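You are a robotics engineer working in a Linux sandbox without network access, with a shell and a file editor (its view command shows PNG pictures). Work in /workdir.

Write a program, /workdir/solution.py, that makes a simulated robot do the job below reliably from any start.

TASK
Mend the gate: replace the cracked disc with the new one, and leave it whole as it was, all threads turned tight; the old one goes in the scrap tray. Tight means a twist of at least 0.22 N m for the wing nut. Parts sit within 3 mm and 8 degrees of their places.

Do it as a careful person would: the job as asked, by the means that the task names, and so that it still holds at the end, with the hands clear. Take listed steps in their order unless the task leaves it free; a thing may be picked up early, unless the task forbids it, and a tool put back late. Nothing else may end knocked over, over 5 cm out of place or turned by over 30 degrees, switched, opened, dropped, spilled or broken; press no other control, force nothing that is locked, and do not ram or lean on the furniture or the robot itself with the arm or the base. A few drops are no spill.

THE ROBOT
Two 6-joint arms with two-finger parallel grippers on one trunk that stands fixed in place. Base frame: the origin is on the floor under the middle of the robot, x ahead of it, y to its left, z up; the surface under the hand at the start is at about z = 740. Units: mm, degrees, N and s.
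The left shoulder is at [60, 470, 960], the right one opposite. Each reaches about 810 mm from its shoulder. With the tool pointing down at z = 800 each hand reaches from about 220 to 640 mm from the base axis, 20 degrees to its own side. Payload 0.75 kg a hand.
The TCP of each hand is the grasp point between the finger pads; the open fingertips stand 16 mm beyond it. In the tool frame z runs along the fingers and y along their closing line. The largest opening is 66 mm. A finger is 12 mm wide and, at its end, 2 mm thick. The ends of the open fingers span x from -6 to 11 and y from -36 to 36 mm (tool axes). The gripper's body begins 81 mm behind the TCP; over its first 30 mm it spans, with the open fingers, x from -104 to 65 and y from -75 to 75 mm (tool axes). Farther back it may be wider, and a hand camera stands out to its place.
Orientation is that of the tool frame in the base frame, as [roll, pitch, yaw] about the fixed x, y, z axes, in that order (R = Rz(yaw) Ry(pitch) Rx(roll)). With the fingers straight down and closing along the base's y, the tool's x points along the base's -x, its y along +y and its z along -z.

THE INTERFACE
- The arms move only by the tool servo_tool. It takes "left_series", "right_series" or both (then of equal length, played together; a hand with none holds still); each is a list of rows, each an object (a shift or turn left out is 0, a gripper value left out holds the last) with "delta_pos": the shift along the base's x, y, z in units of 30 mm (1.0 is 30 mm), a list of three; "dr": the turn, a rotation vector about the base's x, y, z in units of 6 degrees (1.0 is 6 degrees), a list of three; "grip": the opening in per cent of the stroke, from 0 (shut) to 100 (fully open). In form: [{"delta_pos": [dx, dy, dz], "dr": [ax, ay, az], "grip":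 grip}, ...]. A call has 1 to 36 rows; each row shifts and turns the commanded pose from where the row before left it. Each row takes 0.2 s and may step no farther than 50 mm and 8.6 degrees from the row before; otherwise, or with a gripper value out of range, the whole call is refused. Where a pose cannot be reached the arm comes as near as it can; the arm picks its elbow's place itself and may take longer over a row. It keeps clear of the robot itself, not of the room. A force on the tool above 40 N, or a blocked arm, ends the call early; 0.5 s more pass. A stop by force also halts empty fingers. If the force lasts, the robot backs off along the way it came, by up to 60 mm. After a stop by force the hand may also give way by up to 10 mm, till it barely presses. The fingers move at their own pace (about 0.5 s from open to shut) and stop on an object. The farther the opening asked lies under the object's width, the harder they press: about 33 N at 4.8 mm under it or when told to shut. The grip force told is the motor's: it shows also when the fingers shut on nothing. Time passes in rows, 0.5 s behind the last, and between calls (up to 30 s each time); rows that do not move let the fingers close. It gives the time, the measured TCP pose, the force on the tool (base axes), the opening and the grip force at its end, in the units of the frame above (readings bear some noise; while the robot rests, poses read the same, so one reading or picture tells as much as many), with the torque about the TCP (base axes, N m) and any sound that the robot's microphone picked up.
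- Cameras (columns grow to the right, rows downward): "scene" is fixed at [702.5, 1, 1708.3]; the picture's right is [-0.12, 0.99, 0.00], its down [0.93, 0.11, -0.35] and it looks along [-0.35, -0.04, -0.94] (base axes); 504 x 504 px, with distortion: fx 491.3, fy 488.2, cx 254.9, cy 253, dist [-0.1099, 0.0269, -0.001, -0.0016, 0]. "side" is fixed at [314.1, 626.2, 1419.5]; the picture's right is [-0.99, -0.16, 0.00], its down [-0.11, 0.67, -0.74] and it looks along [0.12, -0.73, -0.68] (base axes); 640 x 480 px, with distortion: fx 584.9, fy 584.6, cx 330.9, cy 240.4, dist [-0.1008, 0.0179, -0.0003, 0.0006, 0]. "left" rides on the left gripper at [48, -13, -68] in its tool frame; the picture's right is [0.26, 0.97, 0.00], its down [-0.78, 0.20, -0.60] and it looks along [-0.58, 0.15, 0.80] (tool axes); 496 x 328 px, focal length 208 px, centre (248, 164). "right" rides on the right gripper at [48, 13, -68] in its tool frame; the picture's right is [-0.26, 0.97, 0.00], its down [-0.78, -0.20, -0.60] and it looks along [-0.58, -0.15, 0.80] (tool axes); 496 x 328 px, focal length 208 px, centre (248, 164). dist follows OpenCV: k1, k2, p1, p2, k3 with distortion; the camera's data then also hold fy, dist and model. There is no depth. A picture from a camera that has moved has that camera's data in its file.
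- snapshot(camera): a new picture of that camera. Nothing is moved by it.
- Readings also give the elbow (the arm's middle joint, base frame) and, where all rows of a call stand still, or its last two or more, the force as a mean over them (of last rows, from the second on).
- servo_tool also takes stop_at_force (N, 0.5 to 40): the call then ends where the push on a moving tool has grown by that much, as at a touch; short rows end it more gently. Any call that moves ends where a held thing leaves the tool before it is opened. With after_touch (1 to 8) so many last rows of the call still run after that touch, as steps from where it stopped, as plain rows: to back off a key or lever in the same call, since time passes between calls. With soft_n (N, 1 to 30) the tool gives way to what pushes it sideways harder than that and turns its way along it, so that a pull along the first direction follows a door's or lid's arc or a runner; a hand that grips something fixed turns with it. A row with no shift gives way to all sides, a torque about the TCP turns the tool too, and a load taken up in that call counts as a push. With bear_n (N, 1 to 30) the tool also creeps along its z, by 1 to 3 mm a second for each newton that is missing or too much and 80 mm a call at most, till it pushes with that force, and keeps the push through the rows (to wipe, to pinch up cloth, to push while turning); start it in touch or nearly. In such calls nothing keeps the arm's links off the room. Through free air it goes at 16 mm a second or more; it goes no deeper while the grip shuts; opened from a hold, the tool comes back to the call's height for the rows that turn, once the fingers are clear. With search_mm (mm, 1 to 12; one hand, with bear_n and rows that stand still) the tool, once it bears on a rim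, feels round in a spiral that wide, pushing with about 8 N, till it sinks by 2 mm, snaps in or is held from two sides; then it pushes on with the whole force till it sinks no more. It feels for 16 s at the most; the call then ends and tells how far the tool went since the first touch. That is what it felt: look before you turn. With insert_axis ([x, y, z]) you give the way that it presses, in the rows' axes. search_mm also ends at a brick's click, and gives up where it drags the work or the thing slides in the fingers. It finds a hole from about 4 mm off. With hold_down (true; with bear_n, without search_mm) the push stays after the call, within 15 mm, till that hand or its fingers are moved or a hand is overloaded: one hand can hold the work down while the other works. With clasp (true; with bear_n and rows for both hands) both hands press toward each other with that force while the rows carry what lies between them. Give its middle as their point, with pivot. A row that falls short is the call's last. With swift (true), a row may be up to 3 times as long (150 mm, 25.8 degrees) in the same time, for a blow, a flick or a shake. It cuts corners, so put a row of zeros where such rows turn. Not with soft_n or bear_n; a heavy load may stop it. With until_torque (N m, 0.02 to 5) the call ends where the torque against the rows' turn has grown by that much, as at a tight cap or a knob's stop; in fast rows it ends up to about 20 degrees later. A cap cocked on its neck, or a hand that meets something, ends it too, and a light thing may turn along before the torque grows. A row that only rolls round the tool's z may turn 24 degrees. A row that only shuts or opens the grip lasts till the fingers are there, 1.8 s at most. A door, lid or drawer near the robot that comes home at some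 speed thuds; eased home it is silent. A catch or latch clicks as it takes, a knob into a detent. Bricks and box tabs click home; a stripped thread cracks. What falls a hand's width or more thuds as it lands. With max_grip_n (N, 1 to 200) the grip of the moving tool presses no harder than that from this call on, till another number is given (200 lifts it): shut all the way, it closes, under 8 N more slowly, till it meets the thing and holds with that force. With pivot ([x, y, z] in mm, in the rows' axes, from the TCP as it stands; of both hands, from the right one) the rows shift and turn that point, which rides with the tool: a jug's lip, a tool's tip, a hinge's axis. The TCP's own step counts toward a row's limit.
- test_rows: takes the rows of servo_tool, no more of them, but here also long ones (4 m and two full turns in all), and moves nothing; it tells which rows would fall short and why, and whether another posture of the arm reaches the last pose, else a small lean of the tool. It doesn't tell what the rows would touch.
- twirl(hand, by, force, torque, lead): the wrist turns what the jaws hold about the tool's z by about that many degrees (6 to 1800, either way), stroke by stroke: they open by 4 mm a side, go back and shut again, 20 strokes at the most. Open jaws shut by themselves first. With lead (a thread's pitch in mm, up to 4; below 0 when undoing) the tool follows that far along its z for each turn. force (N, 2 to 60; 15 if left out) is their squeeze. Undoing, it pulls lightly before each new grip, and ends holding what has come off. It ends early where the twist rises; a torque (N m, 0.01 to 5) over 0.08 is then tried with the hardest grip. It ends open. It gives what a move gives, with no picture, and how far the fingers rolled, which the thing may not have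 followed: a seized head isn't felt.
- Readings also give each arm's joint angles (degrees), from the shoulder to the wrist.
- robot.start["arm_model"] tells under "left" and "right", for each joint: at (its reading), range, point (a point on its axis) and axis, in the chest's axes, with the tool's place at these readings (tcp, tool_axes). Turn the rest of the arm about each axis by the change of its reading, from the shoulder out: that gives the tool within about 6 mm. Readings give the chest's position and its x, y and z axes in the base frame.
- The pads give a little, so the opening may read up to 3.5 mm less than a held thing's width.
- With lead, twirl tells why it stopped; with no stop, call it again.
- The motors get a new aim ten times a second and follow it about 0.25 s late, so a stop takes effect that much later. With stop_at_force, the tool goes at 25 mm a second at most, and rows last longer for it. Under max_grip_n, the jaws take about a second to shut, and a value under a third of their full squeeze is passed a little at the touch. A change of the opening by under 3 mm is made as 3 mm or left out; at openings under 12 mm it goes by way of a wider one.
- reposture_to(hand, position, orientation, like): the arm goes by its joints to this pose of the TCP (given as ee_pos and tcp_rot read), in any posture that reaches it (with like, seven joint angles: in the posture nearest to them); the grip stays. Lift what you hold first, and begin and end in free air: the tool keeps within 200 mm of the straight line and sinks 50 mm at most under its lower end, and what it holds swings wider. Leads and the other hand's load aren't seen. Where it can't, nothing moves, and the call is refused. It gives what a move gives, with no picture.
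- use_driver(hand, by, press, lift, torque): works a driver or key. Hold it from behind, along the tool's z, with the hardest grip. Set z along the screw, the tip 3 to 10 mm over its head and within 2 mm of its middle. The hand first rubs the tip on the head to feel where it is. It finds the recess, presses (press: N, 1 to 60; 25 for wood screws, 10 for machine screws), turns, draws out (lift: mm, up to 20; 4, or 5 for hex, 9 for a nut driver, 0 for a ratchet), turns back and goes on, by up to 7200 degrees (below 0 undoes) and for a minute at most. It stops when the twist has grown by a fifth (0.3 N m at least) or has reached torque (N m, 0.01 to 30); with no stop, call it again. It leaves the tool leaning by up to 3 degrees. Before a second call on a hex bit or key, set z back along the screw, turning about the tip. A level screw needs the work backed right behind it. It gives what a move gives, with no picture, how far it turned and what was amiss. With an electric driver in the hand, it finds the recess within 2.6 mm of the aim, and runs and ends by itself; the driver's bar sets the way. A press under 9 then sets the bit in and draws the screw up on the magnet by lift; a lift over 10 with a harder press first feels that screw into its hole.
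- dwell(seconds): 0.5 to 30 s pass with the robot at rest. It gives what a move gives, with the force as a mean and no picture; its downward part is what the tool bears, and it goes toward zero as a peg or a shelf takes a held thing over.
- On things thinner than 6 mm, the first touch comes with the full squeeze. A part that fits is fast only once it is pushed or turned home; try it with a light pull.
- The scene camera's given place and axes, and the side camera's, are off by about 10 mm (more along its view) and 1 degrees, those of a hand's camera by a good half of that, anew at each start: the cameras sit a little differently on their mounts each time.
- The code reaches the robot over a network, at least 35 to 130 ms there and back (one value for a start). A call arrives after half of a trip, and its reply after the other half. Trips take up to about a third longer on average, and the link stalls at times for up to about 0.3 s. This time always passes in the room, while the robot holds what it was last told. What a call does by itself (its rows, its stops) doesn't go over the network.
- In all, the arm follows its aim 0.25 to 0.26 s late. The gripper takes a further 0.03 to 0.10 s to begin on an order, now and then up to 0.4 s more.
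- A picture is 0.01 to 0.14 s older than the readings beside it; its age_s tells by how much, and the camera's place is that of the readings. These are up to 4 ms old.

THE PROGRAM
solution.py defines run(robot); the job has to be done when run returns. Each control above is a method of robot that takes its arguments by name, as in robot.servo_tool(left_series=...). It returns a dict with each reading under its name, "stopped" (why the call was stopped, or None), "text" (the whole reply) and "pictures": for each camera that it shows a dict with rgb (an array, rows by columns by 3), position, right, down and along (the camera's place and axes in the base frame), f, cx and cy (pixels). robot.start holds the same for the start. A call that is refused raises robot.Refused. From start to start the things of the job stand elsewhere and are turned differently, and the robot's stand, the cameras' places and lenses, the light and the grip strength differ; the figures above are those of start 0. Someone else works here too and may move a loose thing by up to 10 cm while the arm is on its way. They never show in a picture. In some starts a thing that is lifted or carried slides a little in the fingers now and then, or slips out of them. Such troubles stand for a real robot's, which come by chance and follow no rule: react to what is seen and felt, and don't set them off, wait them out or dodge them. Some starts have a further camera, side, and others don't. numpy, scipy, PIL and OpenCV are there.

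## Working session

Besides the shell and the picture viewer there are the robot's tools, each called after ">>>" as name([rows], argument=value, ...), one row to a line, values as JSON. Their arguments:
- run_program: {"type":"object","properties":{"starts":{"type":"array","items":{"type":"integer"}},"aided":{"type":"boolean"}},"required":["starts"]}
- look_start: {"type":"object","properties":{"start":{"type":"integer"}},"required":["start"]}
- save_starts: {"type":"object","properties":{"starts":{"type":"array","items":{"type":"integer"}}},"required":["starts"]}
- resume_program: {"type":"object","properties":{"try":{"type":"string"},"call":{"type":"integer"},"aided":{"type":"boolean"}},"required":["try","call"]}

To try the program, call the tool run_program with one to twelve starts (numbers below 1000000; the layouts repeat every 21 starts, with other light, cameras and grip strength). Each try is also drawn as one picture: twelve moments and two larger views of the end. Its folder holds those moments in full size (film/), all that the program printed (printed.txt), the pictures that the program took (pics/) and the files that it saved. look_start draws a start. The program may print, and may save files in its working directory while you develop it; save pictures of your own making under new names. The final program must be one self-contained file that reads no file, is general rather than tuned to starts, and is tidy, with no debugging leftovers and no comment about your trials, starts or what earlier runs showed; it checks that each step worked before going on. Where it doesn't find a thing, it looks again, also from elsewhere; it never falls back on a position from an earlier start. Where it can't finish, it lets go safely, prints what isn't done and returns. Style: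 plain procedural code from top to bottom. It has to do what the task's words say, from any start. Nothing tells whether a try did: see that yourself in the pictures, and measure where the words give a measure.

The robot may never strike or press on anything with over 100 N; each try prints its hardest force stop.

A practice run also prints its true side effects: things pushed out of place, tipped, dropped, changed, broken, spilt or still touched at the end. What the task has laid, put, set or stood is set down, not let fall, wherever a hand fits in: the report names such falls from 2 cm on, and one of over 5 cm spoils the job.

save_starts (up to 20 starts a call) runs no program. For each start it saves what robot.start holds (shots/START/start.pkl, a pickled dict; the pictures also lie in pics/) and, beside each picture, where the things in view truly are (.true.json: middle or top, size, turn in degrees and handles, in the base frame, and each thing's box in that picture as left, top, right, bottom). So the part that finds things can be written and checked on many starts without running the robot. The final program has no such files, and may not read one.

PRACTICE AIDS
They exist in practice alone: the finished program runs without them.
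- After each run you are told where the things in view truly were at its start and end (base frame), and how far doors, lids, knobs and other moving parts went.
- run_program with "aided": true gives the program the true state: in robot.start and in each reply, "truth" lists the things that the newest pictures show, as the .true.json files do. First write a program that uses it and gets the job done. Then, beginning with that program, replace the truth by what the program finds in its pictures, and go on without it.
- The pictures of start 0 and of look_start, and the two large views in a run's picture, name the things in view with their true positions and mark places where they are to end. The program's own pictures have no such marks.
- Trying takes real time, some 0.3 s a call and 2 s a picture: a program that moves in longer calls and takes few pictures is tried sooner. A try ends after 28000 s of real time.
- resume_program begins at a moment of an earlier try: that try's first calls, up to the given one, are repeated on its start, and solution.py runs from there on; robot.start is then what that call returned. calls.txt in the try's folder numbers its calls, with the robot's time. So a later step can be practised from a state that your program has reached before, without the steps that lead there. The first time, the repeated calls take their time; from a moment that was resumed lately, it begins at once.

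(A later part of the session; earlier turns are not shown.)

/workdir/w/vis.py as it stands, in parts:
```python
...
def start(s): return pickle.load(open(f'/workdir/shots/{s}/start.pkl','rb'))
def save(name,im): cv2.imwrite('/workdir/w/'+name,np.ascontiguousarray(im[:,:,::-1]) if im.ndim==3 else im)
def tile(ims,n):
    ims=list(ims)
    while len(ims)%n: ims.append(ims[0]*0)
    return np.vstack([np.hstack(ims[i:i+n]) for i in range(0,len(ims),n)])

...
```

>>> run_program(starts=[1,2,4,10], aided=true)

```text
start 1: the program ran to its end; ended at 67 s after 75 calls; force stops 0; side effects: none; picture: runs/004_start1/film.png
truly, at the start (base frame, mm): nuc end panel middle [364.0, -39.0, 763.0], turned -89.0 degrees; new disc middle [534.0, 87.0, 749.0], turned -24.0 degrees; spacer middle [363.0, 42.0, 768.0], turned -89.0 degrees; wing nut middle [363.0, 42.0, 786.0], turned -89.0 degrees; cracked disc middle [363.0, 42.0, 766.0], turned -89.0 degrees; scrap top [425.0, -295.0, 744.0], turned -90.0 degrees; scrap tray middle [425.0, -295.0, 755.0], turned -90.0 degrees; entrance gate leaflet middle [747.0, -77.0, 873.0], turned -79.0 degrees
truly, at the end (base frame, mm): nuc end panel middle [364.0, -39.0, 763.0], turned -89.0 degrees; new disc middle [534.0, 87.0, 749.0], turned -24.0 degrees; spacer middle [363.0, 42.0, 768.0], turned -89.0 degrees; wing nut middle [363.0, 42.0, 786.0], turned -89.0 degrees; cracked disc middle [363.0, 42.0, 766.0], turned -89.0 degrees; scrap top [425.0, -295.0, 744.0], turned -90.0 degrees; scrap tray middle [425.0, -295.0, 755.0], turned -90.0 degrees; entrance gate leaflet middle [747.0, -77.0, 873.0], turned -79.0 degrees
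7, 4.9, -1.8] [-0.07, -0.15, 0.02] 65.9 None
new left 35.4 [ 0.2  2.3 -1.4] [-0.5  0.8 -0.1] [2.0, -2.1, 0.9] [-0.1, -0.13, -0.03] 65.9 None
     err [-0.2 -2.3  1.4]
fix left 36.2 [-0.8  3.3 -0.2] [-0.3  0.9 -0.3] [-8.0, 15.4, 0.1] [-0.2, -0.07, 0.01] 65.9 None
     err [ 1.  -1.1 -1.2]
fix left 36.9 [-1.2  3.1  0.9] [-0.2  1.1  0.1] [-8.0, 15.3, 0.0] [-0.19, -0.08, 0.01] 65.9 None
     err [ 0.3  0.2 -1.1]
fix left 37.6 [-1.   2.8  1.5] [-0.1  1.2  0.1] [-6.7, 11.8, 0.8] [0.03, 0.07, 0.02] 65.9 None
     err [-0.2  0.3 -0.6]
fix left 38.4 [-0.8  2.1  1.9] [-0.1  1.3  0.1] [-5.0, 9.5, 2.3] [0.08, 0.13, 0.01] 65.9 None
     err [-0.2  0.6 -0.4]
fix left 39.1 [ 0.6  1.2 -0.2] [-0.3  1.   0.3] [2.6, -5.4, 1.7] [0.18, 0.17, 0.01] 65.9 None
     err [-1.4  0.9  2.1]
fix left 40.0 [-0.7  3.1 -6.5] [0.3 1.  0.2] [5.8, -8.1, 1.6] [0.2, 0.15, 0.03] 65.9 None
     err [ 1.3 -1.9  6.3]
fix left 40.7 [ -2.4   5.1 -10.9] [1.  1.2 0. ] [-3.8, 7.1, -2.3] [-0.05, -0.05, 0.01] 65.9 None
still left 42.5 [ -2.3   4.8 -10.4] [0.9 1.1 0. ] [-3.4, 4.8, -1.6] [-0.01, -0.03, 0.0] 65.9 None
still left 44.2 [ -2.2   4.7 -10.1] [0.8 1.1 0. ] [-2.2, 4.4, -1.8] [-0.03, -0.07, 0.01] 65.9 None
still left 46.0 [-2.1  4.4 -9.8] [0.8 1.1 0. ] [-2.4, 3.2, -1.0] [-0.05, -0.05, -0.03] 65.9 None
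go left 47.3 [ -3.3   3.6 -21.5] [ 1.8  2.  -0.1] [-1.8, 2.4, -4.9] [-0.1, -0.15, 0.0] 65.9 None
go left 50.6 [ 2.7 -5.4 -0.7] [-0.2  0.6 -0.4] [8.2, -4.3, -0.8] [-0.17, -0.14, 0.06] 65.9 None
go right 53.6 [-2.5 -4.2  2. ] [ 0.5  0.4 -0.5] [-7.2, -10.1, -0.3] [0.18, -0.06, -0.05] 65.9 None
go right 54.5 [-0.4 -0.2  6.5] [1.  0.2 0.1] [2.0, 3.0, 4.6] [-0.2, 0.1, 0.01] 65.9 None
go right 55.7 [-0.6 -0.6  5.9] [1.  0.2 0.1] [1.4, 1.9, 4.8] [-0.23, 0.07, 0.0] 65.9 None
go right 57.1 [-0.8 -0.9  4.7] [0.8 0.2 0.1] [0.8, 0.0, 2.7] [-0.11, 0.18, 0.0] 52.9 None
go right 58.5 [-0.7 -1.1  4.4] [0.8 0.2 0.2] [-1.8, -1.9, 1.5] [0.15, -0.02, 0.0] 40.0 None
go right 59.9 [-0.8 -1.2  4.2] [0.7 0.3 0.2] [-2.2, -2.9, 2.6] [0.09, -0.01, -0.01] 30.0 None
go right 61.2 [-0.5 -1.5  3.6] [0.7 0.3 0.2] [-2.1, -3.4, 2.3] [0.11, -0.03, -0.02] 20.0 None
go right 62.6 [-0.4 -1.7  3.4] [0.6 0.3 0.3] [-2.0, -3.1, 1.6] [0.14, -0.04, -0.05] 13.0 None
go right 64.0 [-0.9 -1.5  3.2] [0.7 0.5 0.3] [-3.5, -5.3, 1.8] [0.11, -0.17, -0.02] 0.0 None
go right 65.6 [-0.5 -2.   2.9] [0.6 0.3 0.4] [2.4, 2.1, 2.4] [-0.16, 0.15, -0.03] 65.9 None
go right 66.8 [ -3.9  -7.3 -18.1] [-1.3  1.9  0.2] [-0.9, -0.7, -4.1] [0.15, -0.19, 0.04] 65.9 None

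start 2: the program ran to its end; ended at 67 s after 75 calls; force stops 0; side effects: none; picture: runs/004_start2/film.png
truly, at the start (base frame, mm): nuc end panel middle [347.0, -119.0, 763.0], turned -100.0 degrees; new disc middle [471.0, 100.0, 749.0], turned -4.0 degrees; spacer middle [361.0, -40.0, 768.0], turned -100.0 degrees; wing nut middle [361.0, -40.0, 786.0], turned -100.0 degrees; cracked disc middle [361.0, -40.0, 766.0], turned -100.0 degrees; scrap top [375.0, -345.0, 744.0], turned -90.0 degrees; scrap tray middle [375.0, -345.0, 755.0], turned -90.0 degrees; entrance gate leaflet middle [707.0, -145.0, 873.0], turned -102.0 degrees
truly, at the end (base frame, mm): nuc end panel middle [347.0, -119.0, 763.0], turned -100.0 degrees; new disc middle [471.0, 100.0, 749.0], turned -4.0 degrees; spacer middle [361.0, -40.0, 768.0], turned -100.0 degrees; wing nut middle [361.0, -40.0, 786.0], turned -100.0 degrees; cracked disc middle [361.0, -40.0, 766.0], turned -100.0 degrees; scrap top [375.0, -345.0, 744.0], turned -90.0 degrees; scrap tray middle [375.0, -345.0, 755.0], turned -90.0 degrees; entrance gate leaflet middle [707.0, -145.0, 873.0], turned -102.0 degrees
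.02, -0.02] 65.9 None
new left 35.6 [-0.6  4.3 -1.7] [0.2 1.2 0.1] [-5.6, 11.9, -1.2] [-0.2, -0.17, -0.03] 65.9 None
     err [ 0.6 -4.3  1.7]
fix left 36.4 [-2.2  4.7  0.3] [-0.   1.2  0.2] [-6.2, 13.0, 0.2] [-0.04, 0.06, -0.05] 65.9 None
     err [ 1.7 -0.4 -2. ]
fix left 37.2 [-2.   2.4  2.7] [-0.4  1.2 -0. ] [-6.2, 14.0, 0.3] [-0.29, -0.08, 0.08] 65.9 None
     err [-0.2  2.3 -2.4]
fix left 38.1 [-2.9  2.5 -0.5] [-0.4  1.5 -0.1] [1.1, -1.1, 0.8] [0.03, 0.06, 0.01] 65.9 None
     err [ 0.9 -0.1  3.2]
fix left 38.9 [-2.2  4.1 -1.8] [ 0.1  1.3 -0.3] [-5.4, 11.5, -1.8] [-0.28, -0.03, -0.03] 65.9 None
     err [-0.7 -1.6  1.3]
fix left 39.7 [-1.2  4.  -1. ] [ 0.1  1.3 -0.3] [-5.6, 12.9, -0.5] [-0.19, -0.18, -0.04] 65.9 None
     err [-0.9  0.1 -0.8]
fix left 40.4 [-0.3  3.8 -0.1] [ 0.2  1.2 -0.3] [-2.2, 5.5, 0.5] [-0.01, -0.02, -0.05] 65.9 None
     err [-0.9  0.2 -0.9]
fix left 41.2 [0.4 3.4 0.4] [ 0.3  1.2 -0.2] [3.4, -6.4, 2.3] [0.25, 0.08, -0.07] 65.9 None
still left 43.0 [0.1 3.4 0. ] [ 0.3  1.2 -0.2] [2.9, -4.4, 1.8] [0.27, 0.03, -0.04] 65.9 None
still left 44.8 [-0.1  3.5 -0.4] [ 0.3  1.2 -0.2] [1.9, -3.7, 1.6] [0.25, 0.04, -0.04] 65.9 None
still left 46.5 [-0.3  3.7 -0.7] [ 0.4  1.2 -0.2] [2.1, -2.7, 1.4] [0.19, 0.04, -0.06] 65.9 None
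go left 47.7 [ -4.6   3.6 -23.4] [1.9 2.2 0. ] [-0.6, -0.5, -4.4] [-0.18, -0.14, -0.02] 65.9 None
go left 51.4 [-0.4 -3.1  0.4] [-0.6  0.6 -0.3] [7.9, -4.8, -2.1] [-0.08, -0.26, -0.05] 65.9 None
go right 53.7 [-1.3 -6.4  1.2] [ 0.4  0.3 -0.5] [-5.1, -7.0, 1.6] [-0.18, 0.06, 0.04] 65.9 None
go right 54.7 [ 0.6 -1.2  4.3] [ 0.7  0.1 -0.1] [1.8, 1.1, 4.0] [-0.1, 0.17, -0.03] 65.9 None
go right 55.9 [ 0.3 -1.3  3.7] [ 0.6  0.1 -0.1] [1.6, 0.5, 3.8] [-0.17, 0.2, -0.02] 65.9 None
go right 57.3 [ 0.4 -1.4  3.2] [ 0.6 -0.  -0.2] [1.3, 1.3, 3.3] [-0.16, 0.19, 0.0] 53.1 None
go right 58.8 [ 0.2 -1.6  2.7] [ 0.5 -0.  -0.2] [0.3, 0.1, 2.9] [-0.08, 0.19, -0.01] 40.0 None
go right 60.2 [-0.2 -1.2  2.3] [0.7 0.1 0.1] [2.0, 2.1, 3.2] [-0.14, 0.19, 0.0] 30.1 None
go right 61.7 [-0.2 -1.6  2. ] [ 0.6  0.1 -0. ] [1.3, -0.2, 2.8] [0.01, 0.1, -0.01] 19.8 None
go right 63.1 [-0.2 -1.9  1.8] [ 0.5 -0.  -0. ] [-1.3, -1.9, 2.0] [0.11, -0.02, -0.01] 13.1 None
go right 64.5 [-0.6 -1.6  1.6] [ 0.6  0.1 -0. ] [-2.3, -2.1, 1.4] [0.05, 0.03, -0.04] 0.0 None
go right 66.2 [-0.2 -1.9  1.3] [ 0.4  0.  -0. ] [-1.1, -2.5, 1.8] [0.08, -0.02, -0.02] 65.9 None
go right 67.4 [ -2.4  -2.6 -15.1] [-1.2  1.5 -0. ] [-0.3, 0.0, -6.3] [0.21, -0.06, 0.0] 65.9 None

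start 4: the program ran to its end; ended at 70 s after 75 calls; force stops 0; side effects: none; picture: runs/004_start4/film.png
truly, at the start (base frame, mm): nuc end panel middle [425.0, -13.0, 763.0], turned -93.0 degrees; new disc middle [599.0, 155.0, 749.0], turned 89.0 degrees; spacer middle [429.0, 68.0, 768.0], turned -93.0 degrees; wing nut middle [429.0, 68.0, 786.0], turned -93.0 degrees; cracked disc middle [429.0, 68.0, 766.0], turned -93.0 degrees; scrap top [475.0, -245.0, 744.0], turned -90.0 degrees; scrap tray middle [475.0, -245.0, 755.0], turned -90.0 degrees
truly, at the end (base frame, mm): nuc end panel middle [425.0, -13.0, 763.0], turned -93.0 degrees; new disc middle [599.0, 155.0, 749.0], turned 89.0 degrees; spacer middle [429.0, 68.0, 768.0], turned -93.0 degrees; wing nut middle [429.0, 68.0, 786.0], turned -93.0 degrees; cracked disc middle [429.0, 68.0, 766.0], turned -93.0 degrees; scrap top [475.0, -245.0, 744.0], turned -90.0 degrees; scrap tray middle [475.0, -245.0, 755.0], turned -90.0 degrees; entrance gate leaflet middle [810.0, -61.0, 873.0], turned -78.0 degrees
ft 37.9 [-0.9  4.7 -9.9] [0.5 1.4 0.1] [6.8, -8.9, -0.3] [0.15, 0.03, -0.07] 66.0 None
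     err [ 0.9 -4.7  9.9]
fix left 38.7 [ -3.4   7.1 -14.9] [1.2 2.  0.2] [-4.2, 5.6, -2.8] [-0.25, -0.08, -0.02] 66.0 None
     err [ 2.5 -2.5  5. ]
fix left 39.5 [ -4.7   8.2 -18.4] [1.5 2.5 0.2] [-2.4, 2.6, -3.1] [0.03, 0.09, 0.03] 66.0 None
     err [ 1.3 -1.1  3.5]
fix left 40.2 [ -4.6   7.6 -20. ] [1.5 2.6 0.2] [3.5, -4.6, -2.2] [0.17, 0.2, 0.0] 66.0 None
     err [-0.1  0.5  1.6]
fix left 41.0 [ -3.5   6.2 -21.4] [1.4 2.6 0.2] [9.3, -13.2, -1.9] [0.11, 0.24, 0.0] 66.0 None
     err [-1.1  1.4  1.4]
fix left 41.8 [ -3.1   5.6 -21.2] [1.3 2.6 0.2] [12.1, -14.3, -2.3] [0.11, 0.18, -0.01] 66.0 None
     err [-0.4  0.6 -0.2]
fix left 42.6 [ -3.3   5.8 -20.7] [ 1.6  2.2 -0.1] [11.2, -15.0, -1.5] [0.11, 0.15, 0.01] 66.0 None
     err [ 0.2 -0.3 -0.5]
fix left 43.4 [ -3.9   5.9 -20.2] [ 1.7  2.  -0.3] [10.3, -14.7, -1.9] [0.22, 0.08, 0.02] 66.0 None
still left 45.2 [ -3.9   6.  -20. ] [ 1.7  2.  -0.3] [9.8, -13.3, -2.2] [0.19, 0.06, 0.02] 66.0 None
still left 47.0 [ -3.9   5.9 -19.4] [ 1.6  2.  -0.3] [3.2, -3.4, -2.6] [0.06, -0.02, -0.03] 66.0 None
still left 48.8 [ -4.    5.8 -18.6] [ 1.6  2.  -0.3] [2.9, -3.9, -2.8] [0.07, 0.01, 0.02] 66.0 None
go left 50.0 [ -4.8   3.8 -25.3] [1.9 2.2 0. ] [-1.1, -0.5, -5.2] [-0.12, -0.18, 0.02] 66.0 None
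go left 53.2 [ 0.5 -1.9 -1.4] [-0.1  0.6 -0.6] [7.2, -4.8, -0.9] [-0.19, -0.19, 0.01] 66.0 None
go right 56.4 [-1.5 -1.5  1.3] [ 0.4  0.7 -0.4] [-9.8, -13.2, -0.6] [0.15, -0.11, -0.06] 66.0 None
go right 57.4 [-0.2  0.1  6.1] [ 0.7  0.4 -0.3] [1.9, 1.5, 3.9] [-0.17, 0.17, -0.02] 66.0 None
go right 58.5 [-0.5 -0.1  5.1] [ 0.7  0.5 -0.3] [2.0, 2.5, 3.8] [-0.22, 0.2, -0.02] 66.0 None
go right 60.0 [-0.8 -0.3  3.8] [ 0.6  0.6 -0.1] [-3.7, -4.4, 1.8] [0.11, -0.01, -0.05] 52.9 None
go right 61.3 [-1.8 -0.8  0.4] [ 0.6  0.7 -0.2] [3.8, 4.8, 3.1] [-0.23, 0.12, -0.02] 40.0 None
go right 62.8 [-1.6 -1.2  0.1] [ 0.5  0.6 -0.1] [0.9, 0.8, 1.9] [-0.01, 0.12, -0.02] 30.0 None
go right 64.3 [-1.6 -1.4 -0.2] [ 0.4  0.5 -0.1] [-0.1, -0.8, 1.0] [0.08, -0.03, 0.02] 19.9 None
go right 65.7 [-2.1 -1.1 -0.5] [ 0.5  0.8 -0.2] [1.3, 2.4, 1.5] [-0.12, -0.01, -0.02] 13.0 None
go right 67.2 [-1.9 -1.5 -0.7] [ 0.4  0.7 -0.1] [-0.6, -0.5, 0.3] [0.09, 0.05, -0.01] 0.0 None
go right 68.9 [-2.  -1.7 -0.7] [ 0.3  0.7 -0.1] [-6.5, -8.0, 0.2] [0.2, -0.11, 0.0] 66.0 None
go right 70.2 [ -3.6  -3.5 -25.5] [-1.6  2.3 -0.1] [-0.6, -0.2, -5.5] [0.22, -0.08, 0.04] 66.0 None

start 10: the program ran to its end; ended at 74 s after 75 calls; force stops 0; side effects: none; picture: runs/004_start10/film.png
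truly, at the start (base frame, mm): nuc end panel middle [392.0, -62.0, 763.0], turned -81.0 degrees; new disc middle [429.0, 149.0, 749.0], turned -103.0 degrees; spacer middle [380.0, 18.0, 768.0], turned -81.0 degrees; wing nut middle [380.0, 18.0, 786.0], turned -81.0 degrees; cracked disc middle [380.0, 18.0, 766.0], turned -81.0 degrees; scrap top [375.0, -345.0, 744.0], turned -90.0 degrees; scrap tray middle [375.0, -345.0, 755.0], turned -90.0 degrees; entrance gate leaflet middle [733.0, -7.0, 873.0], turned -99.0 degrees
truly, at the end (base frame, mm): nuc end panel middle [392.0, -62.0, 763.0], turned -81.0 degrees; new disc middle [429.0, 149.0, 749.0], turned -103.0 degrees; spacer middle [380.0, 18.0, 768.0], turned -81.0 degrees; wing nut middle [380.0, 18.0, 786.0], turned -81.0 degrees; cracked disc middle [380.0, 18.0, 766.0], turned -81.0 degrees; scrap top [375.0, -345.0, 744.0], turned -90.0 degrees; scrap tray middle [375.0, -345.0, 755.0], turned -90.0 degrees; entrance gate leaflet middle [733.0, -7.0, 873.0], turned -99.0 degrees
.07, -0.07] 65.9 None
new left 39.6 [ 1.4  2.6 -1.9] [-0.1  0.6  0.2] [4.8, -7.2, 1.1] [-0.09, -0.16, -0.03] 65.9 None
     err [-1.4 -2.6  1.9]
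fix left 40.5 [-0.8  4.2 -2.7] [0.2 1.3 0.1] [-4.6, 8.9, -0.1] [-0.09, -0.01, 0.04] 65.9 None
     err [ 2.3 -1.7  0.8]
fix left 41.3 [-1.9  4.4 -3.1] [ 0.1  1.4 -0. ] [-3.6, 7.3, 0.0] [0.14, 0.16, -0.01] 65.9 None
     err [ 1.1 -0.2  0.4]
fix left 42.4 [-1.2  3.  -0.6] [-0.2  1.1 -0.2] [-7.6, 13.3, 0.8] [-0.21, -0.05, 0.0] 65.9 None
     err [-0.6  1.4 -2.5]
fix left 43.2 [0.8 1.2 2.2] [-0.4  0.7  0. ] [2.0, -3.9, 1.8] [0.06, 0.13, 0.01] 65.9 None
     err [-2.   1.7 -2.8]
fix left 44.0 [ 1.3  2.1 -0.1] [-0.1  0.6  0.1] [4.6, -7.6, 1.6] [0.18, 0.1, 0.0] 65.9 None
     err [-0.4 -0.9  2.3]
fix left 44.9 [ 0.1  3.3 -2.5] [0.  0.9 0.3] [-3.2, 5.2, -1.6] [-0.15, -0.14, -0.01] 65.9 None
     err [ 1.2 -1.2  2.4]
fix left 45.7 [-0.9  3.6 -1.7] [0.2 1.1 0.1] [-7.7, 12.3, -0.2] [-0.13, -0.17, 0.0] 65.9 None
still left 47.5 [-0.6  3.2 -1. ] [0.2 1.1 0.1] [-7.4, 11.8, -0.8] [-0.12, -0.13, -0.01] 65.9 None
still left 49.4 [-0.4  3.  -0.8] [0.1 1.1 0.1] [-6.1, 8.9, -0.3] [-0.15, -0.11, 0.03] 65.9 None
still left 51.2 [-0.3  2.8 -0.6] [0.1 1.1 0.1] [-5.1, 8.1, 0.3] [-0.1, -0.12, -0.04] 65.9 None
go left 52.5 [ -1.5   3.2 -22.7] [ 1.8  2.2 -0.1] [-0.4, 0.0, -5.5] [-0.1, -0.15, 0.03] 65.9 None
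go left 55.9 [ 2.1 -4.8  1.1] [-0.3  0.1 -0.3] [7.3, -4.5, -0.5] [-0.18, -0.17, -0.03] 65.9 None
go right 58.7 [-2.3 -6.2  0.7] [ 0.4  0.8 -0.6] [-7.5, -10.2, -0.2] [0.11, -0.17, -0.03] 65.9 None
go right 59.7 [ 0.6 -1.7  5.9] [ 0.8  0.5 -0.5] [3.0, 2.3, 4.0] [-0.2, 0.13, 0.02] 65.9 None
go right 61.0 [-0.  -2.1  4.8] [ 0.8  0.5 -0.5] [2.4, 3.1, 3.1] [-0.2, 0.12, 0.03] 65.9 None
go right 62.6 [-0.3 -2.4  3.9] [ 0.8  0.6 -0.2] [-0.9, -0.9, 2.9] [-0.09, 0.02, 0.01] 52.9 None
go right 64.2 [-0.6 -2.4  3.5] [ 0.8  0.6 -0.2] [-0.7, -1.6, 1.6] [0.01, -0.03, 0.04] 40.0 None
go right 65.7 [-0.9 -2.5  3.3] [ 0.7  0.7 -0.2] [-2.5, -2.0, 1.6] [-0.01, -0.09, -0.01] 30.0 None
go right 67.3 [-1.  -2.6  3. ] [ 0.7  0.7 -0.3] [-2.5, -3.3, 2.2] [0.16, -0.18, 0.03] 20.0 None
go right 68.7 [-0.8 -2.8  2.8] [ 0.4  0.5 -0.3] [-2.9, -4.6, 1.9] [0.1, -0.05, 0.03] 12.9 None
go right 70.3 [-1.3 -2.9  2.4] [ 0.4  0.7 -0.3] [-5.1, -6.0, 1.7] [0.17, -0.2, 0.06] 0.0 None
go right 72.5 [-0.9 -2.9  2.4] [ 0.4  0.5 -0.4] [-2.5, -4.1, -1.3] [0.22, -0.12, -0.03] 65.9 None
go right 73.8 [ -4.   -5.7 -18.8] [-1.1  2.1 -0.3] [-1.0, -2.2, -4.1] [0.17, -0.17, 0.05] 65.9 None
```

```bash
cd /workdir; cat runs/004_start4/printed.txt | sed -n 10,75p | cut -c1-150; python3 - <<'E'
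import sys; sys.path.insert(0,'/workdir/w'); from vis import *
ims=[]
for s in (4,):
    L=pickle.load(open(f'runs/004_start{s}/log.pkl','rb'))
    for tag,h,c,r in L:
        if tag=='snap' and h=='left': ims.append(cv2.resize((255*(r['pictures'][h]['rgb']/255.)**.55).astype(np.uint8),None,fx=2,fy=2,interpolation=cv2.INTER_CUBIC))
save('m.png',tile([ims[i] for i in (0,2,3,4,5,6)],2))
E
```

```text
go left 15.8 [-2.4  3.5 -0.6] [-0.   0.7  0. ] [-6.9, 7.9, 0.6] [-0.1, -0.09, 0.04] 0.0 None
go left 17.5 [-2.4  3.5 -0.9] [0.  0.8 0. ] [1.1, -1.5, 1.9] [0.15, 0.1, 0.0] 66.0 None
new left 18.4 [-3.8  4.9 -4.9] [0.4 1.  0. ] [-8.2, 9.9, -0.3] [-0.22, -0.15, 0.0] 66.0 None
     err [ 3.8 -4.9  4.9]
fix left 19.2 [-3.3  4.1  0.2] [-0.3  1.1  0. ] [-10.5, 12.9, 0.3] [-0.21, -0.1, -0.01] 66.0 None
     err [-0.6  0.9 -5.1]
fix left 20.0 [-1.1  2.8  3.8] [-0.7  0.9  0.1] [2.5, -2.9, 3.1] [0.16, 0.22, -0.01] 66.0 None
     err [-2.2  1.3 -3.6]
fix left 20.9 [-0.9  2.7  2.5] [-0.6  0.7  0.1] [0.3, -1.0, 3.2] [0.08, 0.1, 0.03] 66.0 None
     err [-0.2  0.1  1.3]
fix left 21.6 [-1.5  3.5  1. ] [-0.5  0.8  0.1] [-7.0, 9.3, 0.2] [-0.22, -0.12, -0.02] 66.0 None
     err [ 0.5 -0.7  1.5]
fix left 22.4 [-2.3  4.5 -0.4] [-0.3  0.8  0.1] [-9.0, 12.8, 0.4] [-0.22, -0.2, -0.03] 66.0 None
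     err [ 0.8 -1.   1.4]
fix left 23.2 [-2.1  4.3 -0.5] [-0.1  0.8  0.1] [-10.2, 13.6, -0.5] [-0.23, -0.16, -0.02] 66.0 None
     err [-0.2  0.2  0.1]
fix left 24.0 [-2.   4.1 -0.6] [0.  0.9 0. ] [-9.1, 12.5, -0.6] [-0.18, -0.15, -0.02] 66.0 None
new left 24.8 [-3.3  3.1 -3.4] [ 0.1  0.9 -0.1] [4.4, -6.9, 1.3] [0.23, 0.12, 0.01] 66.0 None
     err [ 3.3 -3.1  3.4]
fix left 25.6 [-4.3  3.4 -0.5] [-0.3  1.3 -0.1] [-11.1, 13.6, -0.3] [-0.2, -0.1, 0.05] 66.0 None
     err [ 1.1 -0.4 -2.9]
fix left 26.4 [-3.1  3.8 -0.1] [-0.2  1.2  0. ] [-10.1, 13.6, 0.3] [-0.19, -0.04, 0.0] 66.0 None
     err [-1.2 -0.4 -0.4]
fix left 27.2 [-2.   3.5  0.2] [-0.1  1.2  0.4] [-0.3, 0.7, 2.4] [0.09, 0.21, 0.03] 66.0 None
     err [-1.1  0.2 -0.3]
fix left 28.0 [-2.4  4.  -6. ] [-0.   1.3  0.4] [5.9, -8.1, 0.7] [0.14, 0.16, -0.01] 66.0 None
     err [ 0.5 -0.5  6.2]
fix left 28.9 [ -3.8   6.2 -11.7] [0.4 1.6 0.5] [-6.3, 8.3, -1.9] [-0.18, -0.11, 0.01] 66.0 None
     err [ 1.4 -2.2  5.7]
fix left 29.7 [-3.   4.6 -6.4] [0.3 1.6 0.3] [-8.8, 11.0, -0.6] [-0.21, -0.09, 0.02] 66.0 None
     err [-0.8  1.5 -5.4]
fix left 30.5 [-2.8  4.  -9.4] [0.3 1.6 0.1] [8.0, -10.2, 0.1] [0.17, 0.2, 0.0] 66.0 None
new left 31.2 [ -4.3   4.3 -12.7] [ 1.   1.7 -0.2] [9.3, -11.0, -0.8] [0.19, 0.09, 0.01] 66.0 None
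     err [ 4.3 -4.3 12.7]
fix left 32.0 [ -6.    8.1 -21.6] [1.5 2.5 0.2] [-1.0, 2.1, -4.9] [-0.26, -0.09, -0.01] 66.0 None
     err [ 1.8 -3.8  8.9]
fix left 32.9 [ -4.6   7.8 -22.2] [1.6 2.4 0.1] [0.5, -1.3, -4.1] [-0.11, -0.06, -0.04] 66.0 None
     err [-1.4  0.3  0.7]
fix left 33.7 [ -3.3   6.8 -22.2] [1.6 2.3 0.1] [13.1, -14.1, -2.5] [0.17, 0.18, 0.02] 66.0 None
     err [-1.2  1.  -0. ]
fix left 34.5 [ -3.4   6.4 -21.6] [1.6 2.3 0.2] [12.3, -15.1, -2.0] [0.17, 0.16, -0.02] 66.0 None
     err [ 0.1  0.4 -0.6]
fix left 35.3 [ -4.    6.2 -21.7] [1.5 2.3 0.2] [11.6, -14.2, -2.0] [0.18, 0.22, 0.03] 66.0 None
     err [0.7 0.2 0.1]
fix left 36.1 [ -4.7   6.  -21.6] [1.4 2.2 0.2] [7.4, -9.1, -2.6] [0.1, 0.12, 0.0] 66.0 None
     err [ 0.7  0.2 -0.1]
fix left 36.9 [ -5.4   5.8 -21.3] [1.4 2.2 0.2] [6.9, -9.0, -2.6] [0.1, 0.12, 0.01] 66.0 None
new left 37.9 [-0.9  4.7 -9.9] [0.5 1.4 0.1] [6.8, -8.9, -0.3] [0.15, 0.03, -0.07] 66.0 None
     err [ 0.9 -4.7  9.9]
fix left 38.7 [ -3.4   7.1 -14.9] [1.2 2.  0.2] [-4.2, 5.6, -2.8] [-0.25, -0.08, -0.02] 66.0 None
     err [ 2.5 -2.5  5. ]
fix left 39.5 [ -4.7   8.2 -18.4] [1.5 2.5 0.2] [-2.4, 2.6, -3.1] [0.03, 0.09, 0.03] 66.0 None
     err [ 1.3 -1.1  3.5]
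fix left 40.2 [ -4.6   7.6 -20. ] [1.5 2.6 0.2] [3.5, -4.6, -2.2] [0.17, 0.2, 0.0] 66.0 None
     err [-0.1  0.5  1.6]
fix left 41.0 [ -3.5   6.2 -21.4] [1.4 2.6 0.2] [9.3, -13.2, -1.9] [0.11, 0.24, 0.0] 66.0 None
     err [-1.1  1.4  1.4]
fix left 41.8 [ -3.1   5.6 -21.2] [1.3 2.6 0.2] [12.1, -14.3, -2.3] [0.11, 0.18, -0.01] 66.0 None
     err [-0.4  0.6 -0.2]
fix left 42.6 [ -3.3   5.8 -20.7] [ 1.6  2.2 -0.1] [11.2, -15.0, -1.5] [0.11, 0.15, 0.01] 66.0 None
     err [ 0.2 -0.3 -0.5]
fix left 43.4 [ -3.9   5.9 -20.2] [ 1.7  2.  -0.3] [10.3, -14.7, -1.9] [0.22, 0.08, 0.02] 66.0 None
still left 45.2 [ -3.9   6.  -20. ] [ 1.7  2.  -0.3] [9.8, -13.3, -2.2] [0.19, 0.06, 0.02] 66.0 None
still left 47.0 [ -3.9   5.9 -19.4] [ 1.6  2.  -0.3] [3.2, -3.4, -2.6] [0.06, -0.02, -0.03] 66.0 None
still left 48.8 [ -4.    5.8 -18.6] [ 1.6  2.  -0.3] [2.9, -3.9, -2.8] [0.07, 0.01, 0.02] 66.0 None
go left 50.0 [ -4.8   3.8 -25.3] [1.9 2.2 0. ] [-1.1, -0.5, -5.2] [-0.12, -0.18, 0.02] 66.0 None
```

View /workdir/w/m.png

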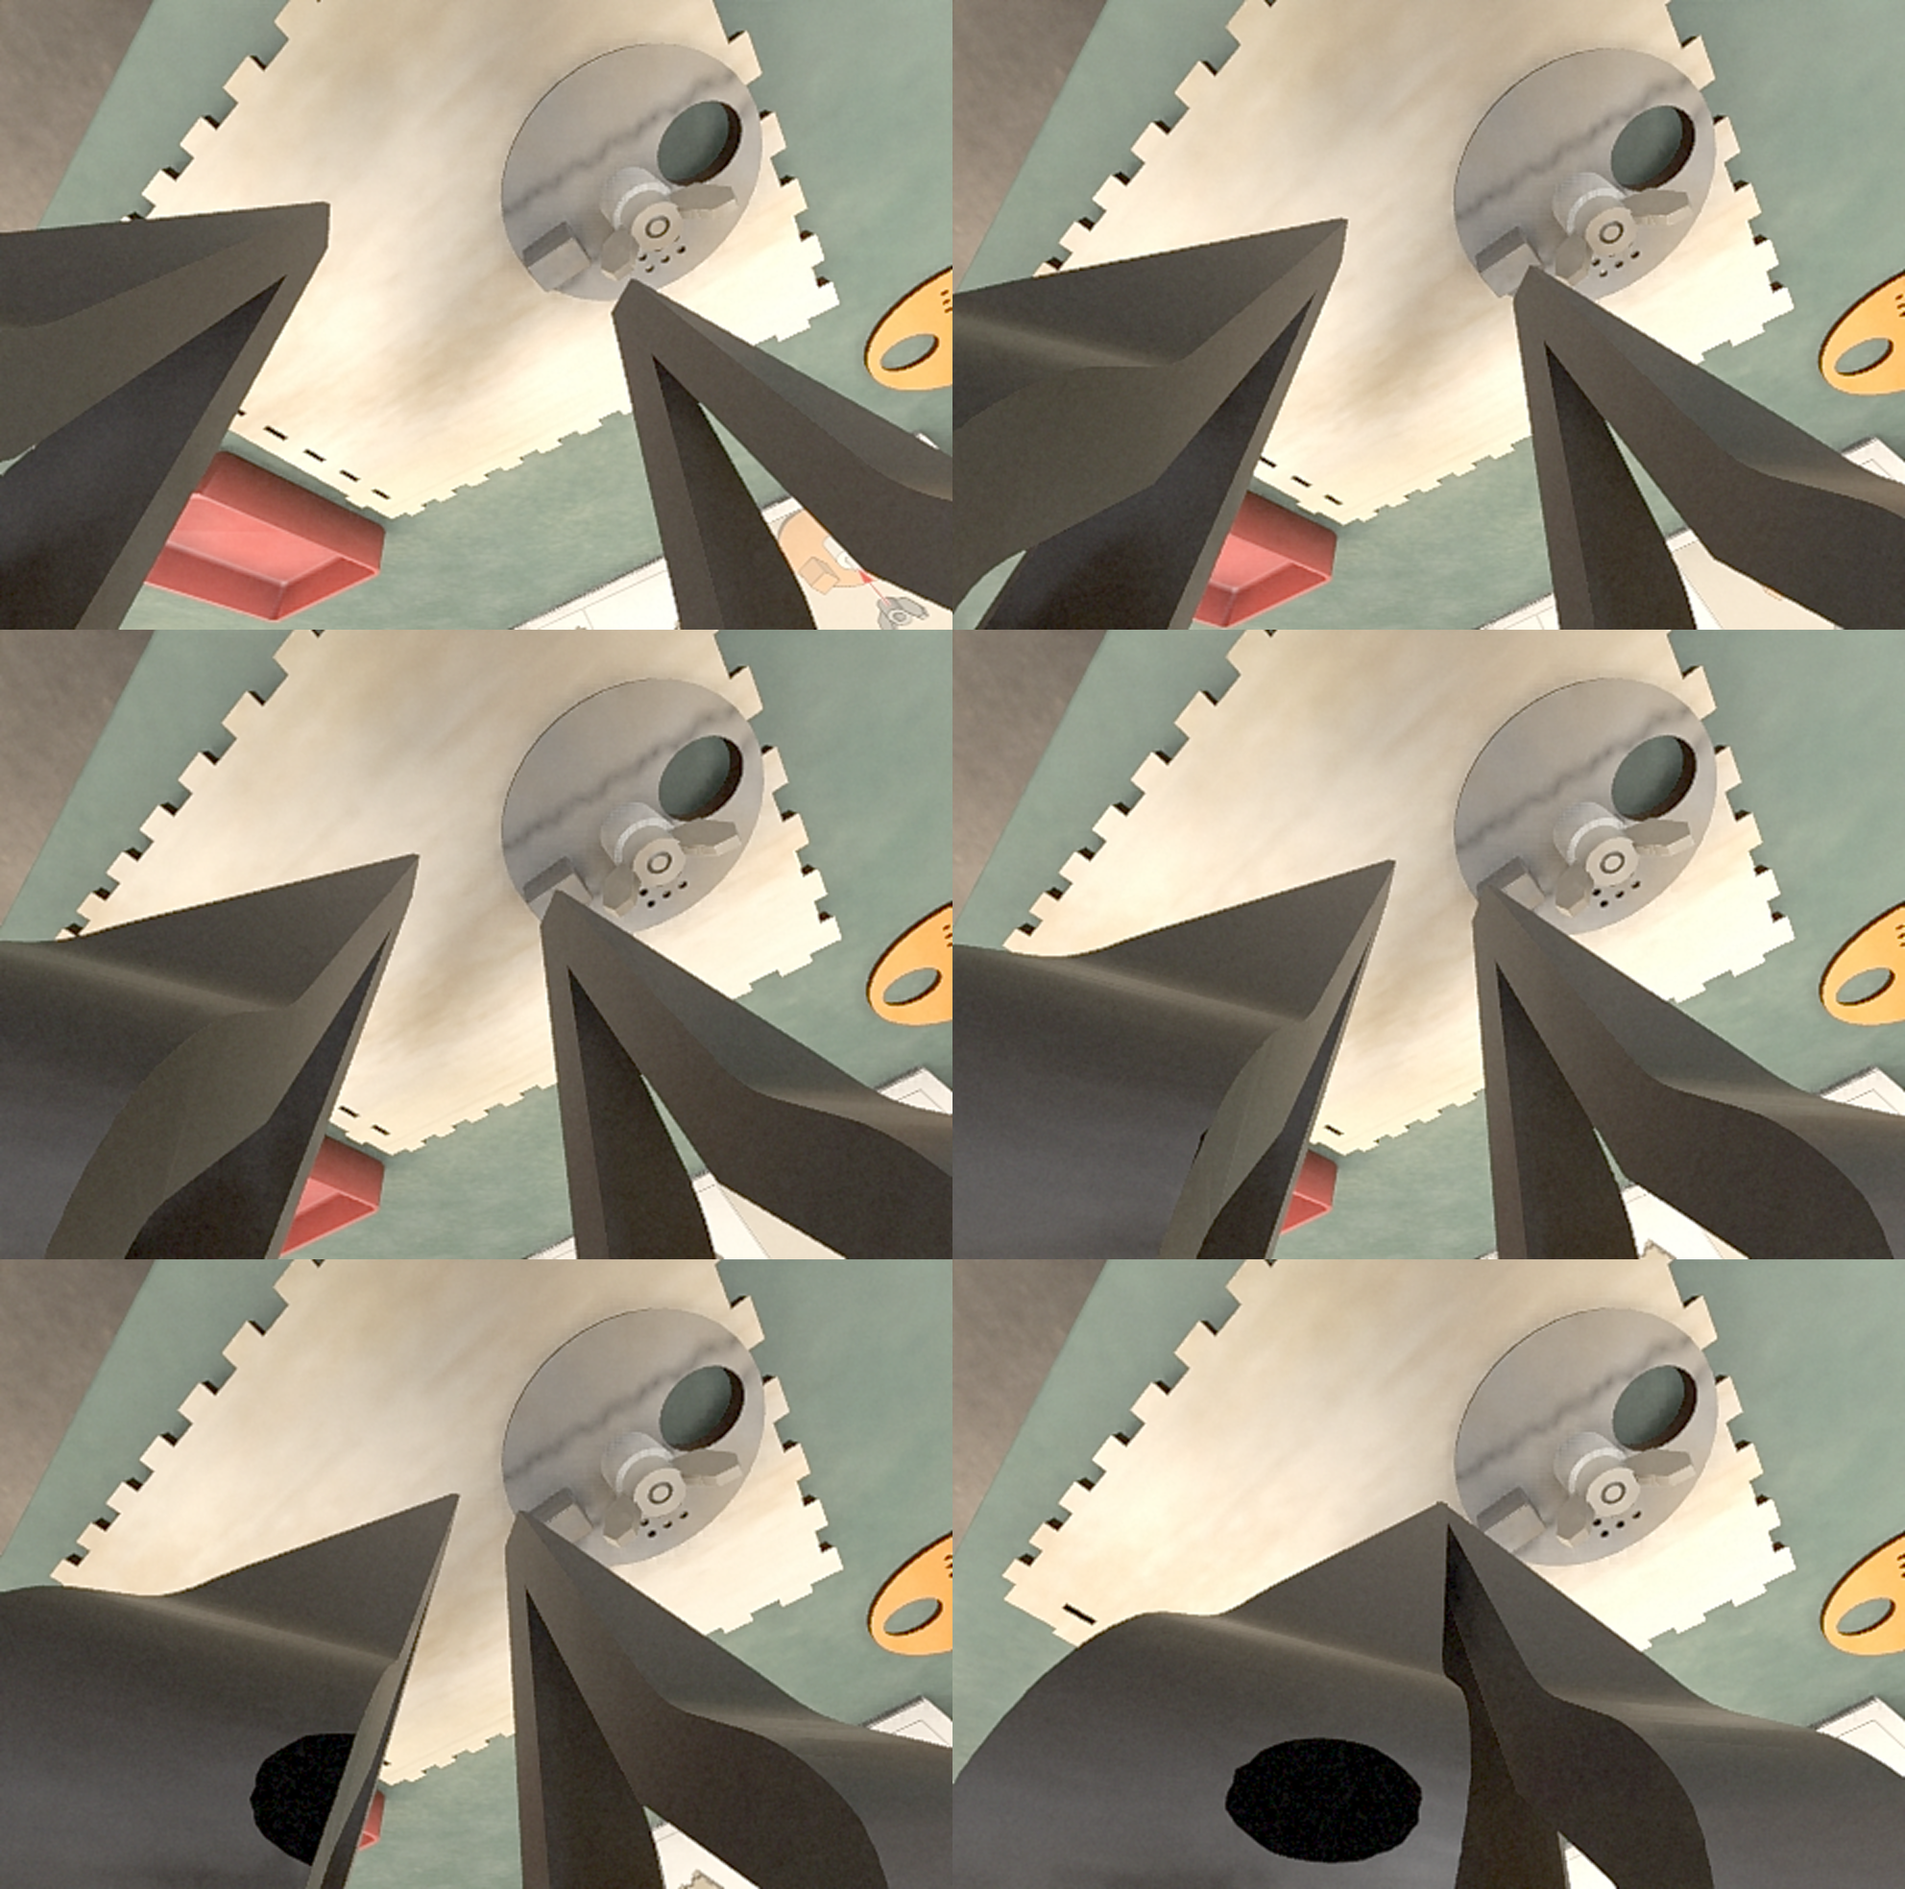

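```bash
cd /workdir; cat > w/a7.py <<'E'
import pickle,sys,numpy as np
sys.path.insert(0,'w'); from kin import *
np.set_printoptions(precision=2,suppress=True,linewidth=200,sign=' ',floatmode='fixed')
s=int(sys.argv[1])
st=pickle.load(open(f'shots/{s}/start.pkl','rb'))
L=pickle.load(open(f'runs/004_start{s}/log.pkl','rb'))
pq=pc=None
for tag,h,c,r in L:
    if tag=='snap' or h!='left': continue
    M=st['arm_model'][h]
    q=np.array(r[h+'_joint angles']); qc=ik(M,c[0],c[1].as_matrix(),q)
    q=ik(M,np.array(r[h+'_ee_pos']),Rot.from_euler('xyz',r[h+'_tcp_rot'],degrees=True).as_matrix(),q)
    if pq is not None: print('%5s'%tag,'dcmd',(qc-pc)[IDX][:5],'dq',(q-pq)[IDX][:5],'err',(q-qc)[IDX],r['left_wrist_force'])
    pq,pc=q,qc
E
python3 w/a7.py 4; python3 -c "import matplotlib; print(matplotlib.__version__)"
```

```text
   go dcmd [ 0.00  2.17  2.71  0.00 -4.87] dq [ 0.14  2.33  2.02  0.02 -5.15] err [-0.31 -1.19  1.68  0.73 -0.69 -0.39] [3.2, -2.7, 2.9]
   go dcmd [ 0.00  0.00 -0.00  0.00  0.00] dq [-0.01  0.11  0.06 -0.00  0.03] err [-0.33 -1.08  1.75  0.73 -0.67 -0.40] [-5.2, 8.3, 0.5]
   go dcmd [-0.00 -0.00  0.00  0.00  0.00] dq [ 0.01  0.19 -0.08 -0.00  0.28] err [-0.32 -0.88  1.67  0.72 -0.38 -0.39] [-8.7, 12.8, 0.9]
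   go dcmd [ 0.00  0.00  0.00  0.00  0.00] dq [ 0.01  0.04 -0.08 -0.00  0.04] err [-0.31 -0.84  1.59  0.72 -0.35 -0.38] [-6.7, 8.3, 0.8]
   go dcmd [ 0.00  0.00 -0.00 -0.00 -0.00] dq [ 0.00  0.01  0.01  0.00 -0.03] err [-0.31 -0.83  1.60  0.72 -0.37 -0.38] [1.0, -0.7, 2.9]
   go dcmd [-0.00 -0.00  0.00  0.00 -0.00] dq [ 0.05  0.01 -0.01 -0.10 -0.01] err [-0.26 -0.82  1.60  0.62 -0.38 -0.40] [-6.1, 9.8, 0.2]
   go dcmd [ 0.00  0.00  0.00  0.00  0.00] dq [ 0.01 -0.00  0.04  0.00 -0.04] err [-0.25 -0.82  1.64  0.62 -0.42 -0.39] [0.9, -1.1, 2.0]
   go dcmd [-0.00  0.00 -0.00 -0.00  0.00] dq [ 0.02  0.12 -0.17 -0.00  0.05] err [-0.23 -0.70  1.47  0.62 -0.37 -0.38] [-6.9, 7.9, 0.6]
   go dcmd [-0.00  0.00  0.00 -0.00 -0.00] dq [ 0.00  0.11 -0.16 -0.00  0.14] err [-0.23 -0.59  1.31  0.62 -0.23 -0.37] [1.1, -1.5, 1.9]
  new dcmd [-0.02 -0.18 -1.28 -0.00  1.45] dq [ 0.01 -0.08 -0.67 -0.00  1.15] err [-0.21 -0.49  1.92  0.62 -0.53 -0.33] [-8.2, 9.9, -0.3]
  fix dcmd [ 0.14  0.83 -2.56 -0.43  1.10] dq [ 0.00  0.26 -2.47  0.00  1.11] err [-0.35 -1.07  2.01  1.05 -0.51 -0.54] [-10.5, 12.9, 0.3]
  fix dcmd [ 0.14  0.17  0.68 -0.43 -0.70] dq [ 0.00  0.16 -0.02 -0.31 -0.45] err [-0.49 -1.07  1.32  1.17 -0.26 -0.70] [2.5, -2.9, 3.1]
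  fix dcmd [ 0.17 -0.07  0.84 -0.22 -0.42] dq [ 0.23  0.01  0.93 -0.41 -0.65] err [-0.43 -0.99  1.41  0.98 -0.49 -0.58] [0.3, -1.0, 3.2]
  fix dcmd [-0.02  0.01 -0.27  0.07  0.40] dq [ 0.01  0.01  0.02  0.00  0.27] err [-0.41 -0.98  1.70  0.90 -0.62 -0.52] [-7.0, 9.3, 0.2]
  fix dcmd [-0.02  0.09 -0.46  0.07  0.31] dq [ 0.01 -0.03  0.03  0.00  0.10] err [-0.38 -1.10  2.19  0.83 -0.83 -0.45] [-9.0, 12.8, 0.4]
  fix dcmd [-0.03  0.15 -0.56  0.07  0.27] dq [-0.01  0.34 -0.91  0.00  0.57] err [-0.35 -0.90  1.84  0.76 -0.53 -0.40] [-10.2, 13.6, -0.5]
  fix dcmd [-0.02 -0.21  0.39  0.07 -0.32] dq [ 0.01  0.02 -0.04 -0.00  0.02] err [-0.33 -0.67  1.40  0.69 -0.19 -0.44] [-9.1, 12.5, -0.6]
  new dcmd [-0.15 -0.17  0.70  0.79 -0.18] dq [ 0.00  0.09  0.77  0.82 -0.45] err [-0.17 -0.41  1.47  0.72 -0.46 -0.42] [4.4, -6.9, 1.3]
  fix dcmd [ 0.09  0.63 -1.88 -0.50  0.83] dq [-0.01  0.06 -1.35 -0.00  0.79] err [-0.28 -0.98  2.00  1.22 -0.50 -0.67] [-11.1, 13.6, -0.3]
  fix dcmd [ 0.11  0.39 -0.18 -0.50 -0.27] dq [ 0.03  0.55 -0.58 -0.61  0.02] err [-0.36 -0.82  1.60  1.11 -0.20 -0.58] [-10.1, 13.6, 0.3]
  fix dcmd [ 0.15 -0.18  0.42 -0.07 -0.31] dq [ 0.08  0.13 -0.22 -0.10  0.10] err [-0.43 -0.51  0.95  1.08  0.21 -0.26] [-0.3, 0.7, 2.4]
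  fix dcmd [ 0.08 -0.31  0.65 -0.00 -0.42] dq [ 0.09  0.01  1.26 -0.00 -1.27] err [-0.42 -0.20  1.55  1.08 -0.64 -0.27] [5.9, -8.1, 0.7]
  fix dcmd [-0.01 -0.28 -0.68  0.00  0.88] dq [-0.03 -0.08  0.05  0.00  0.52] err [-0.44  0.00  2.29  1.08 -1.00 -0.18] [-6.3, 8.3, -1.9]
  fix dcmd [ 0.02 -0.01 -1.08 -0.00  0.67] dq [ 0.05 -0.01 -2.16 -0.00  1.67] err [-0.41  0.01  1.20  1.08  0.00 -0.36] [-8.8, 11.0, -0.6]
  fix dcmd [-0.02 -0.26  1.56 -0.01 -1.36] dq [ 0.00  0.11  1.42 -0.00 -1.64] err [-0.39  0.39  1.07  1.09 -0.27 -0.48] [8.0, -10.2, 0.1]
  new dcmd [-1.93 -0.59  3.41  1.09 -1.64] dq [-1.74  0.06  2.87  0.77 -1.11] err [-0.20  1.03  0.53  0.77  0.26 -0.57] [9.3, -11.0, -0.8]
  fix dcmd [ 0.12 -0.41 -1.69 -0.55  0.83] dq [-0.07 -0.16 -0.46 -0.29  0.20] err [-0.39  1.29  1.76  1.03 -0.37 -0.43] [-1.0, 2.1, -4.9]
  fix dcmd [ 0.21 -0.35 -1.04 -0.34  0.41] dq [ 0.18 -0.05 -1.54 -0.50  0.68] err [-0.43  1.59  1.26  0.88 -0.10 -0.48] [0.5, -1.3, -4.1]
  fix dcmd [ 0.09 -0.70  1.21 -0.00 -0.86] dq [ 0.06 -0.32  0.47  0.01 -0.56] err [-0.46  1.97  0.52  0.89  0.21 -0.52] [13.1, -14.1, -2.5]
  fix dcmd [ 0.04 -0.49  0.95 -0.00 -0.52] dq [ 0.07 -0.48  0.81  0.00 -0.43] err [-0.44  1.98  0.39  0.89  0.30 -0.48] [12.3, -15.1, -2.0]
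  fix dcmd [-0.03 -0.04  0.20  0.00 -0.16] dq [ 0.03 -0.18  0.50  0.00 -0.41] err [-0.37  1.84  0.69  0.89  0.05 -0.41] [11.6, -14.2, -2.0]
  fix dcmd [-0.07  0.13 -0.26  0.00  0.20] dq [-0.00 -0.01 -0.01 -0.00  0.03] err [-0.31  1.70  0.94  0.89 -0.13 -0.32] [7.4, -9.1, -2.6]
  fix dcmd [-0.07  0.14 -0.25  0.00  0.18] dq [-0.00 -0.01 -0.01 -0.00  0.03] err [-0.24  1.54  1.17  0.89 -0.28 -0.24] [6.9, -9.0, -2.6]
  new dcmd [ 2.15  0.83  1.88  0.89 -0.17] dq [ 1.89 -0.04  1.37  0.84 -0.05] err [-0.50  0.68  0.66  0.84 -0.15 -0.60] [6.8, -8.9, -0.3]
  fix dcmd [ 0.41 -0.28 -1.41 -0.60  0.87] dq [ 0.44 -0.05 -0.88 -0.51  1.03] err [-0.47  0.91  1.19  0.94  0.02 -0.48] [-4.2, 5.6, -2.8]
  fix dcmd [ 0.02 -0.22 -0.54 -0.24 -0.14] dq [-0.01  0.01 -0.32 -0.01 -0.09] err [-0.50  1.14  1.41  1.17  0.07 -0.58] [-2.4, 2.6, -3.1]
  fix dcmd [ 0.04 -0.36  0.01 -0.24 -0.28] dq [ 0.02 -0.03 -0.31 -0.11 -0.15] err [-0.52  1.47  1.08  1.29  0.20 -0.60] [3.5, -4.6, -2.2]
  fix dcmd [ 0.03 -0.49  0.63 -0.16 -0.41] dq [ 0.01 -0.03  0.02 -0.11 -0.39] err [-0.54  1.92  0.48  1.34  0.22 -0.62] [9.3, -13.2, -1.9]
  fix dcmd [ 0.03 -0.57  0.81 -0.07 -0.24] dq [ 0.01 -0.48  0.62 -0.00 -0.23] err [-0.56  2.01  0.29  1.41  0.23 -0.65] [12.1, -14.3, -2.3]
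  fix dcmd [ 0.02 -0.12  0.27 -0.07 -0.07] dq [ 0.21 -0.20  0.34 -0.62 -0.02] err [-0.37  1.93  0.35  0.86  0.28 -0.70] [11.2, -15.0, -1.5]
  fix dcmd [-0.12  0.11 -0.12  0.36  0.00] dq [-0.03 -0.03  0.03  0.21 -0.01] err [-0.27  1.78  0.51  0.71  0.27 -0.74] [10.3, -14.7, -1.9]
still dcmd [-0.00 -0.00  0.00 -0.00 -0.00] dq [-0.01 -0.04  0.03  0.00  0.01] err [-0.28  1.75  0.54  0.71  0.28 -0.75] [9.8, -13.3, -2.2]
still dcmd [ 0.00  0.00  0.00  0.00  0.00] dq [ 0.01 -0.11  0.10 -0.00 -0.08] err [-0.27  1.64  0.63  0.71  0.19 -0.74] [3.2, -3.4, -2.6]
still dcmd [ 0.00 -0.00  0.00  0.00 -0.00] dq [ 0.01 -0.05 -0.06  0.00  0.11] err [-0.26  1.59  0.57  0.71  0.30 -0.73] [2.9, -3.9, -2.8]
   go dcmd [-1.56 -0.84 -7.94  1.02 11.34] dq [-1.36 -0.44 -7.36  0.91 10.69] err [-0.05  1.99  1.16  0.60 -0.35 -0.07] [-1.1, -0.5, -5.2]
   go dcmd [-25.52 -53.41  72.09   0.02 -18.69] dq [-25.43 -54.74  70.50  -0.19 -18.07] err [ 0.04  0.65 -0.43  0.39  0.27 -0.71] [7.2, -4.8, -0.9]Traceback (most recent call last):
  File "<string>", line 1, in <module>
    import matplotlib; print(matplotlib.__version__)
    ^^^^^^^^^^^^^^^^^
ModuleNotFoundError: No module named 'matplotlib'
```

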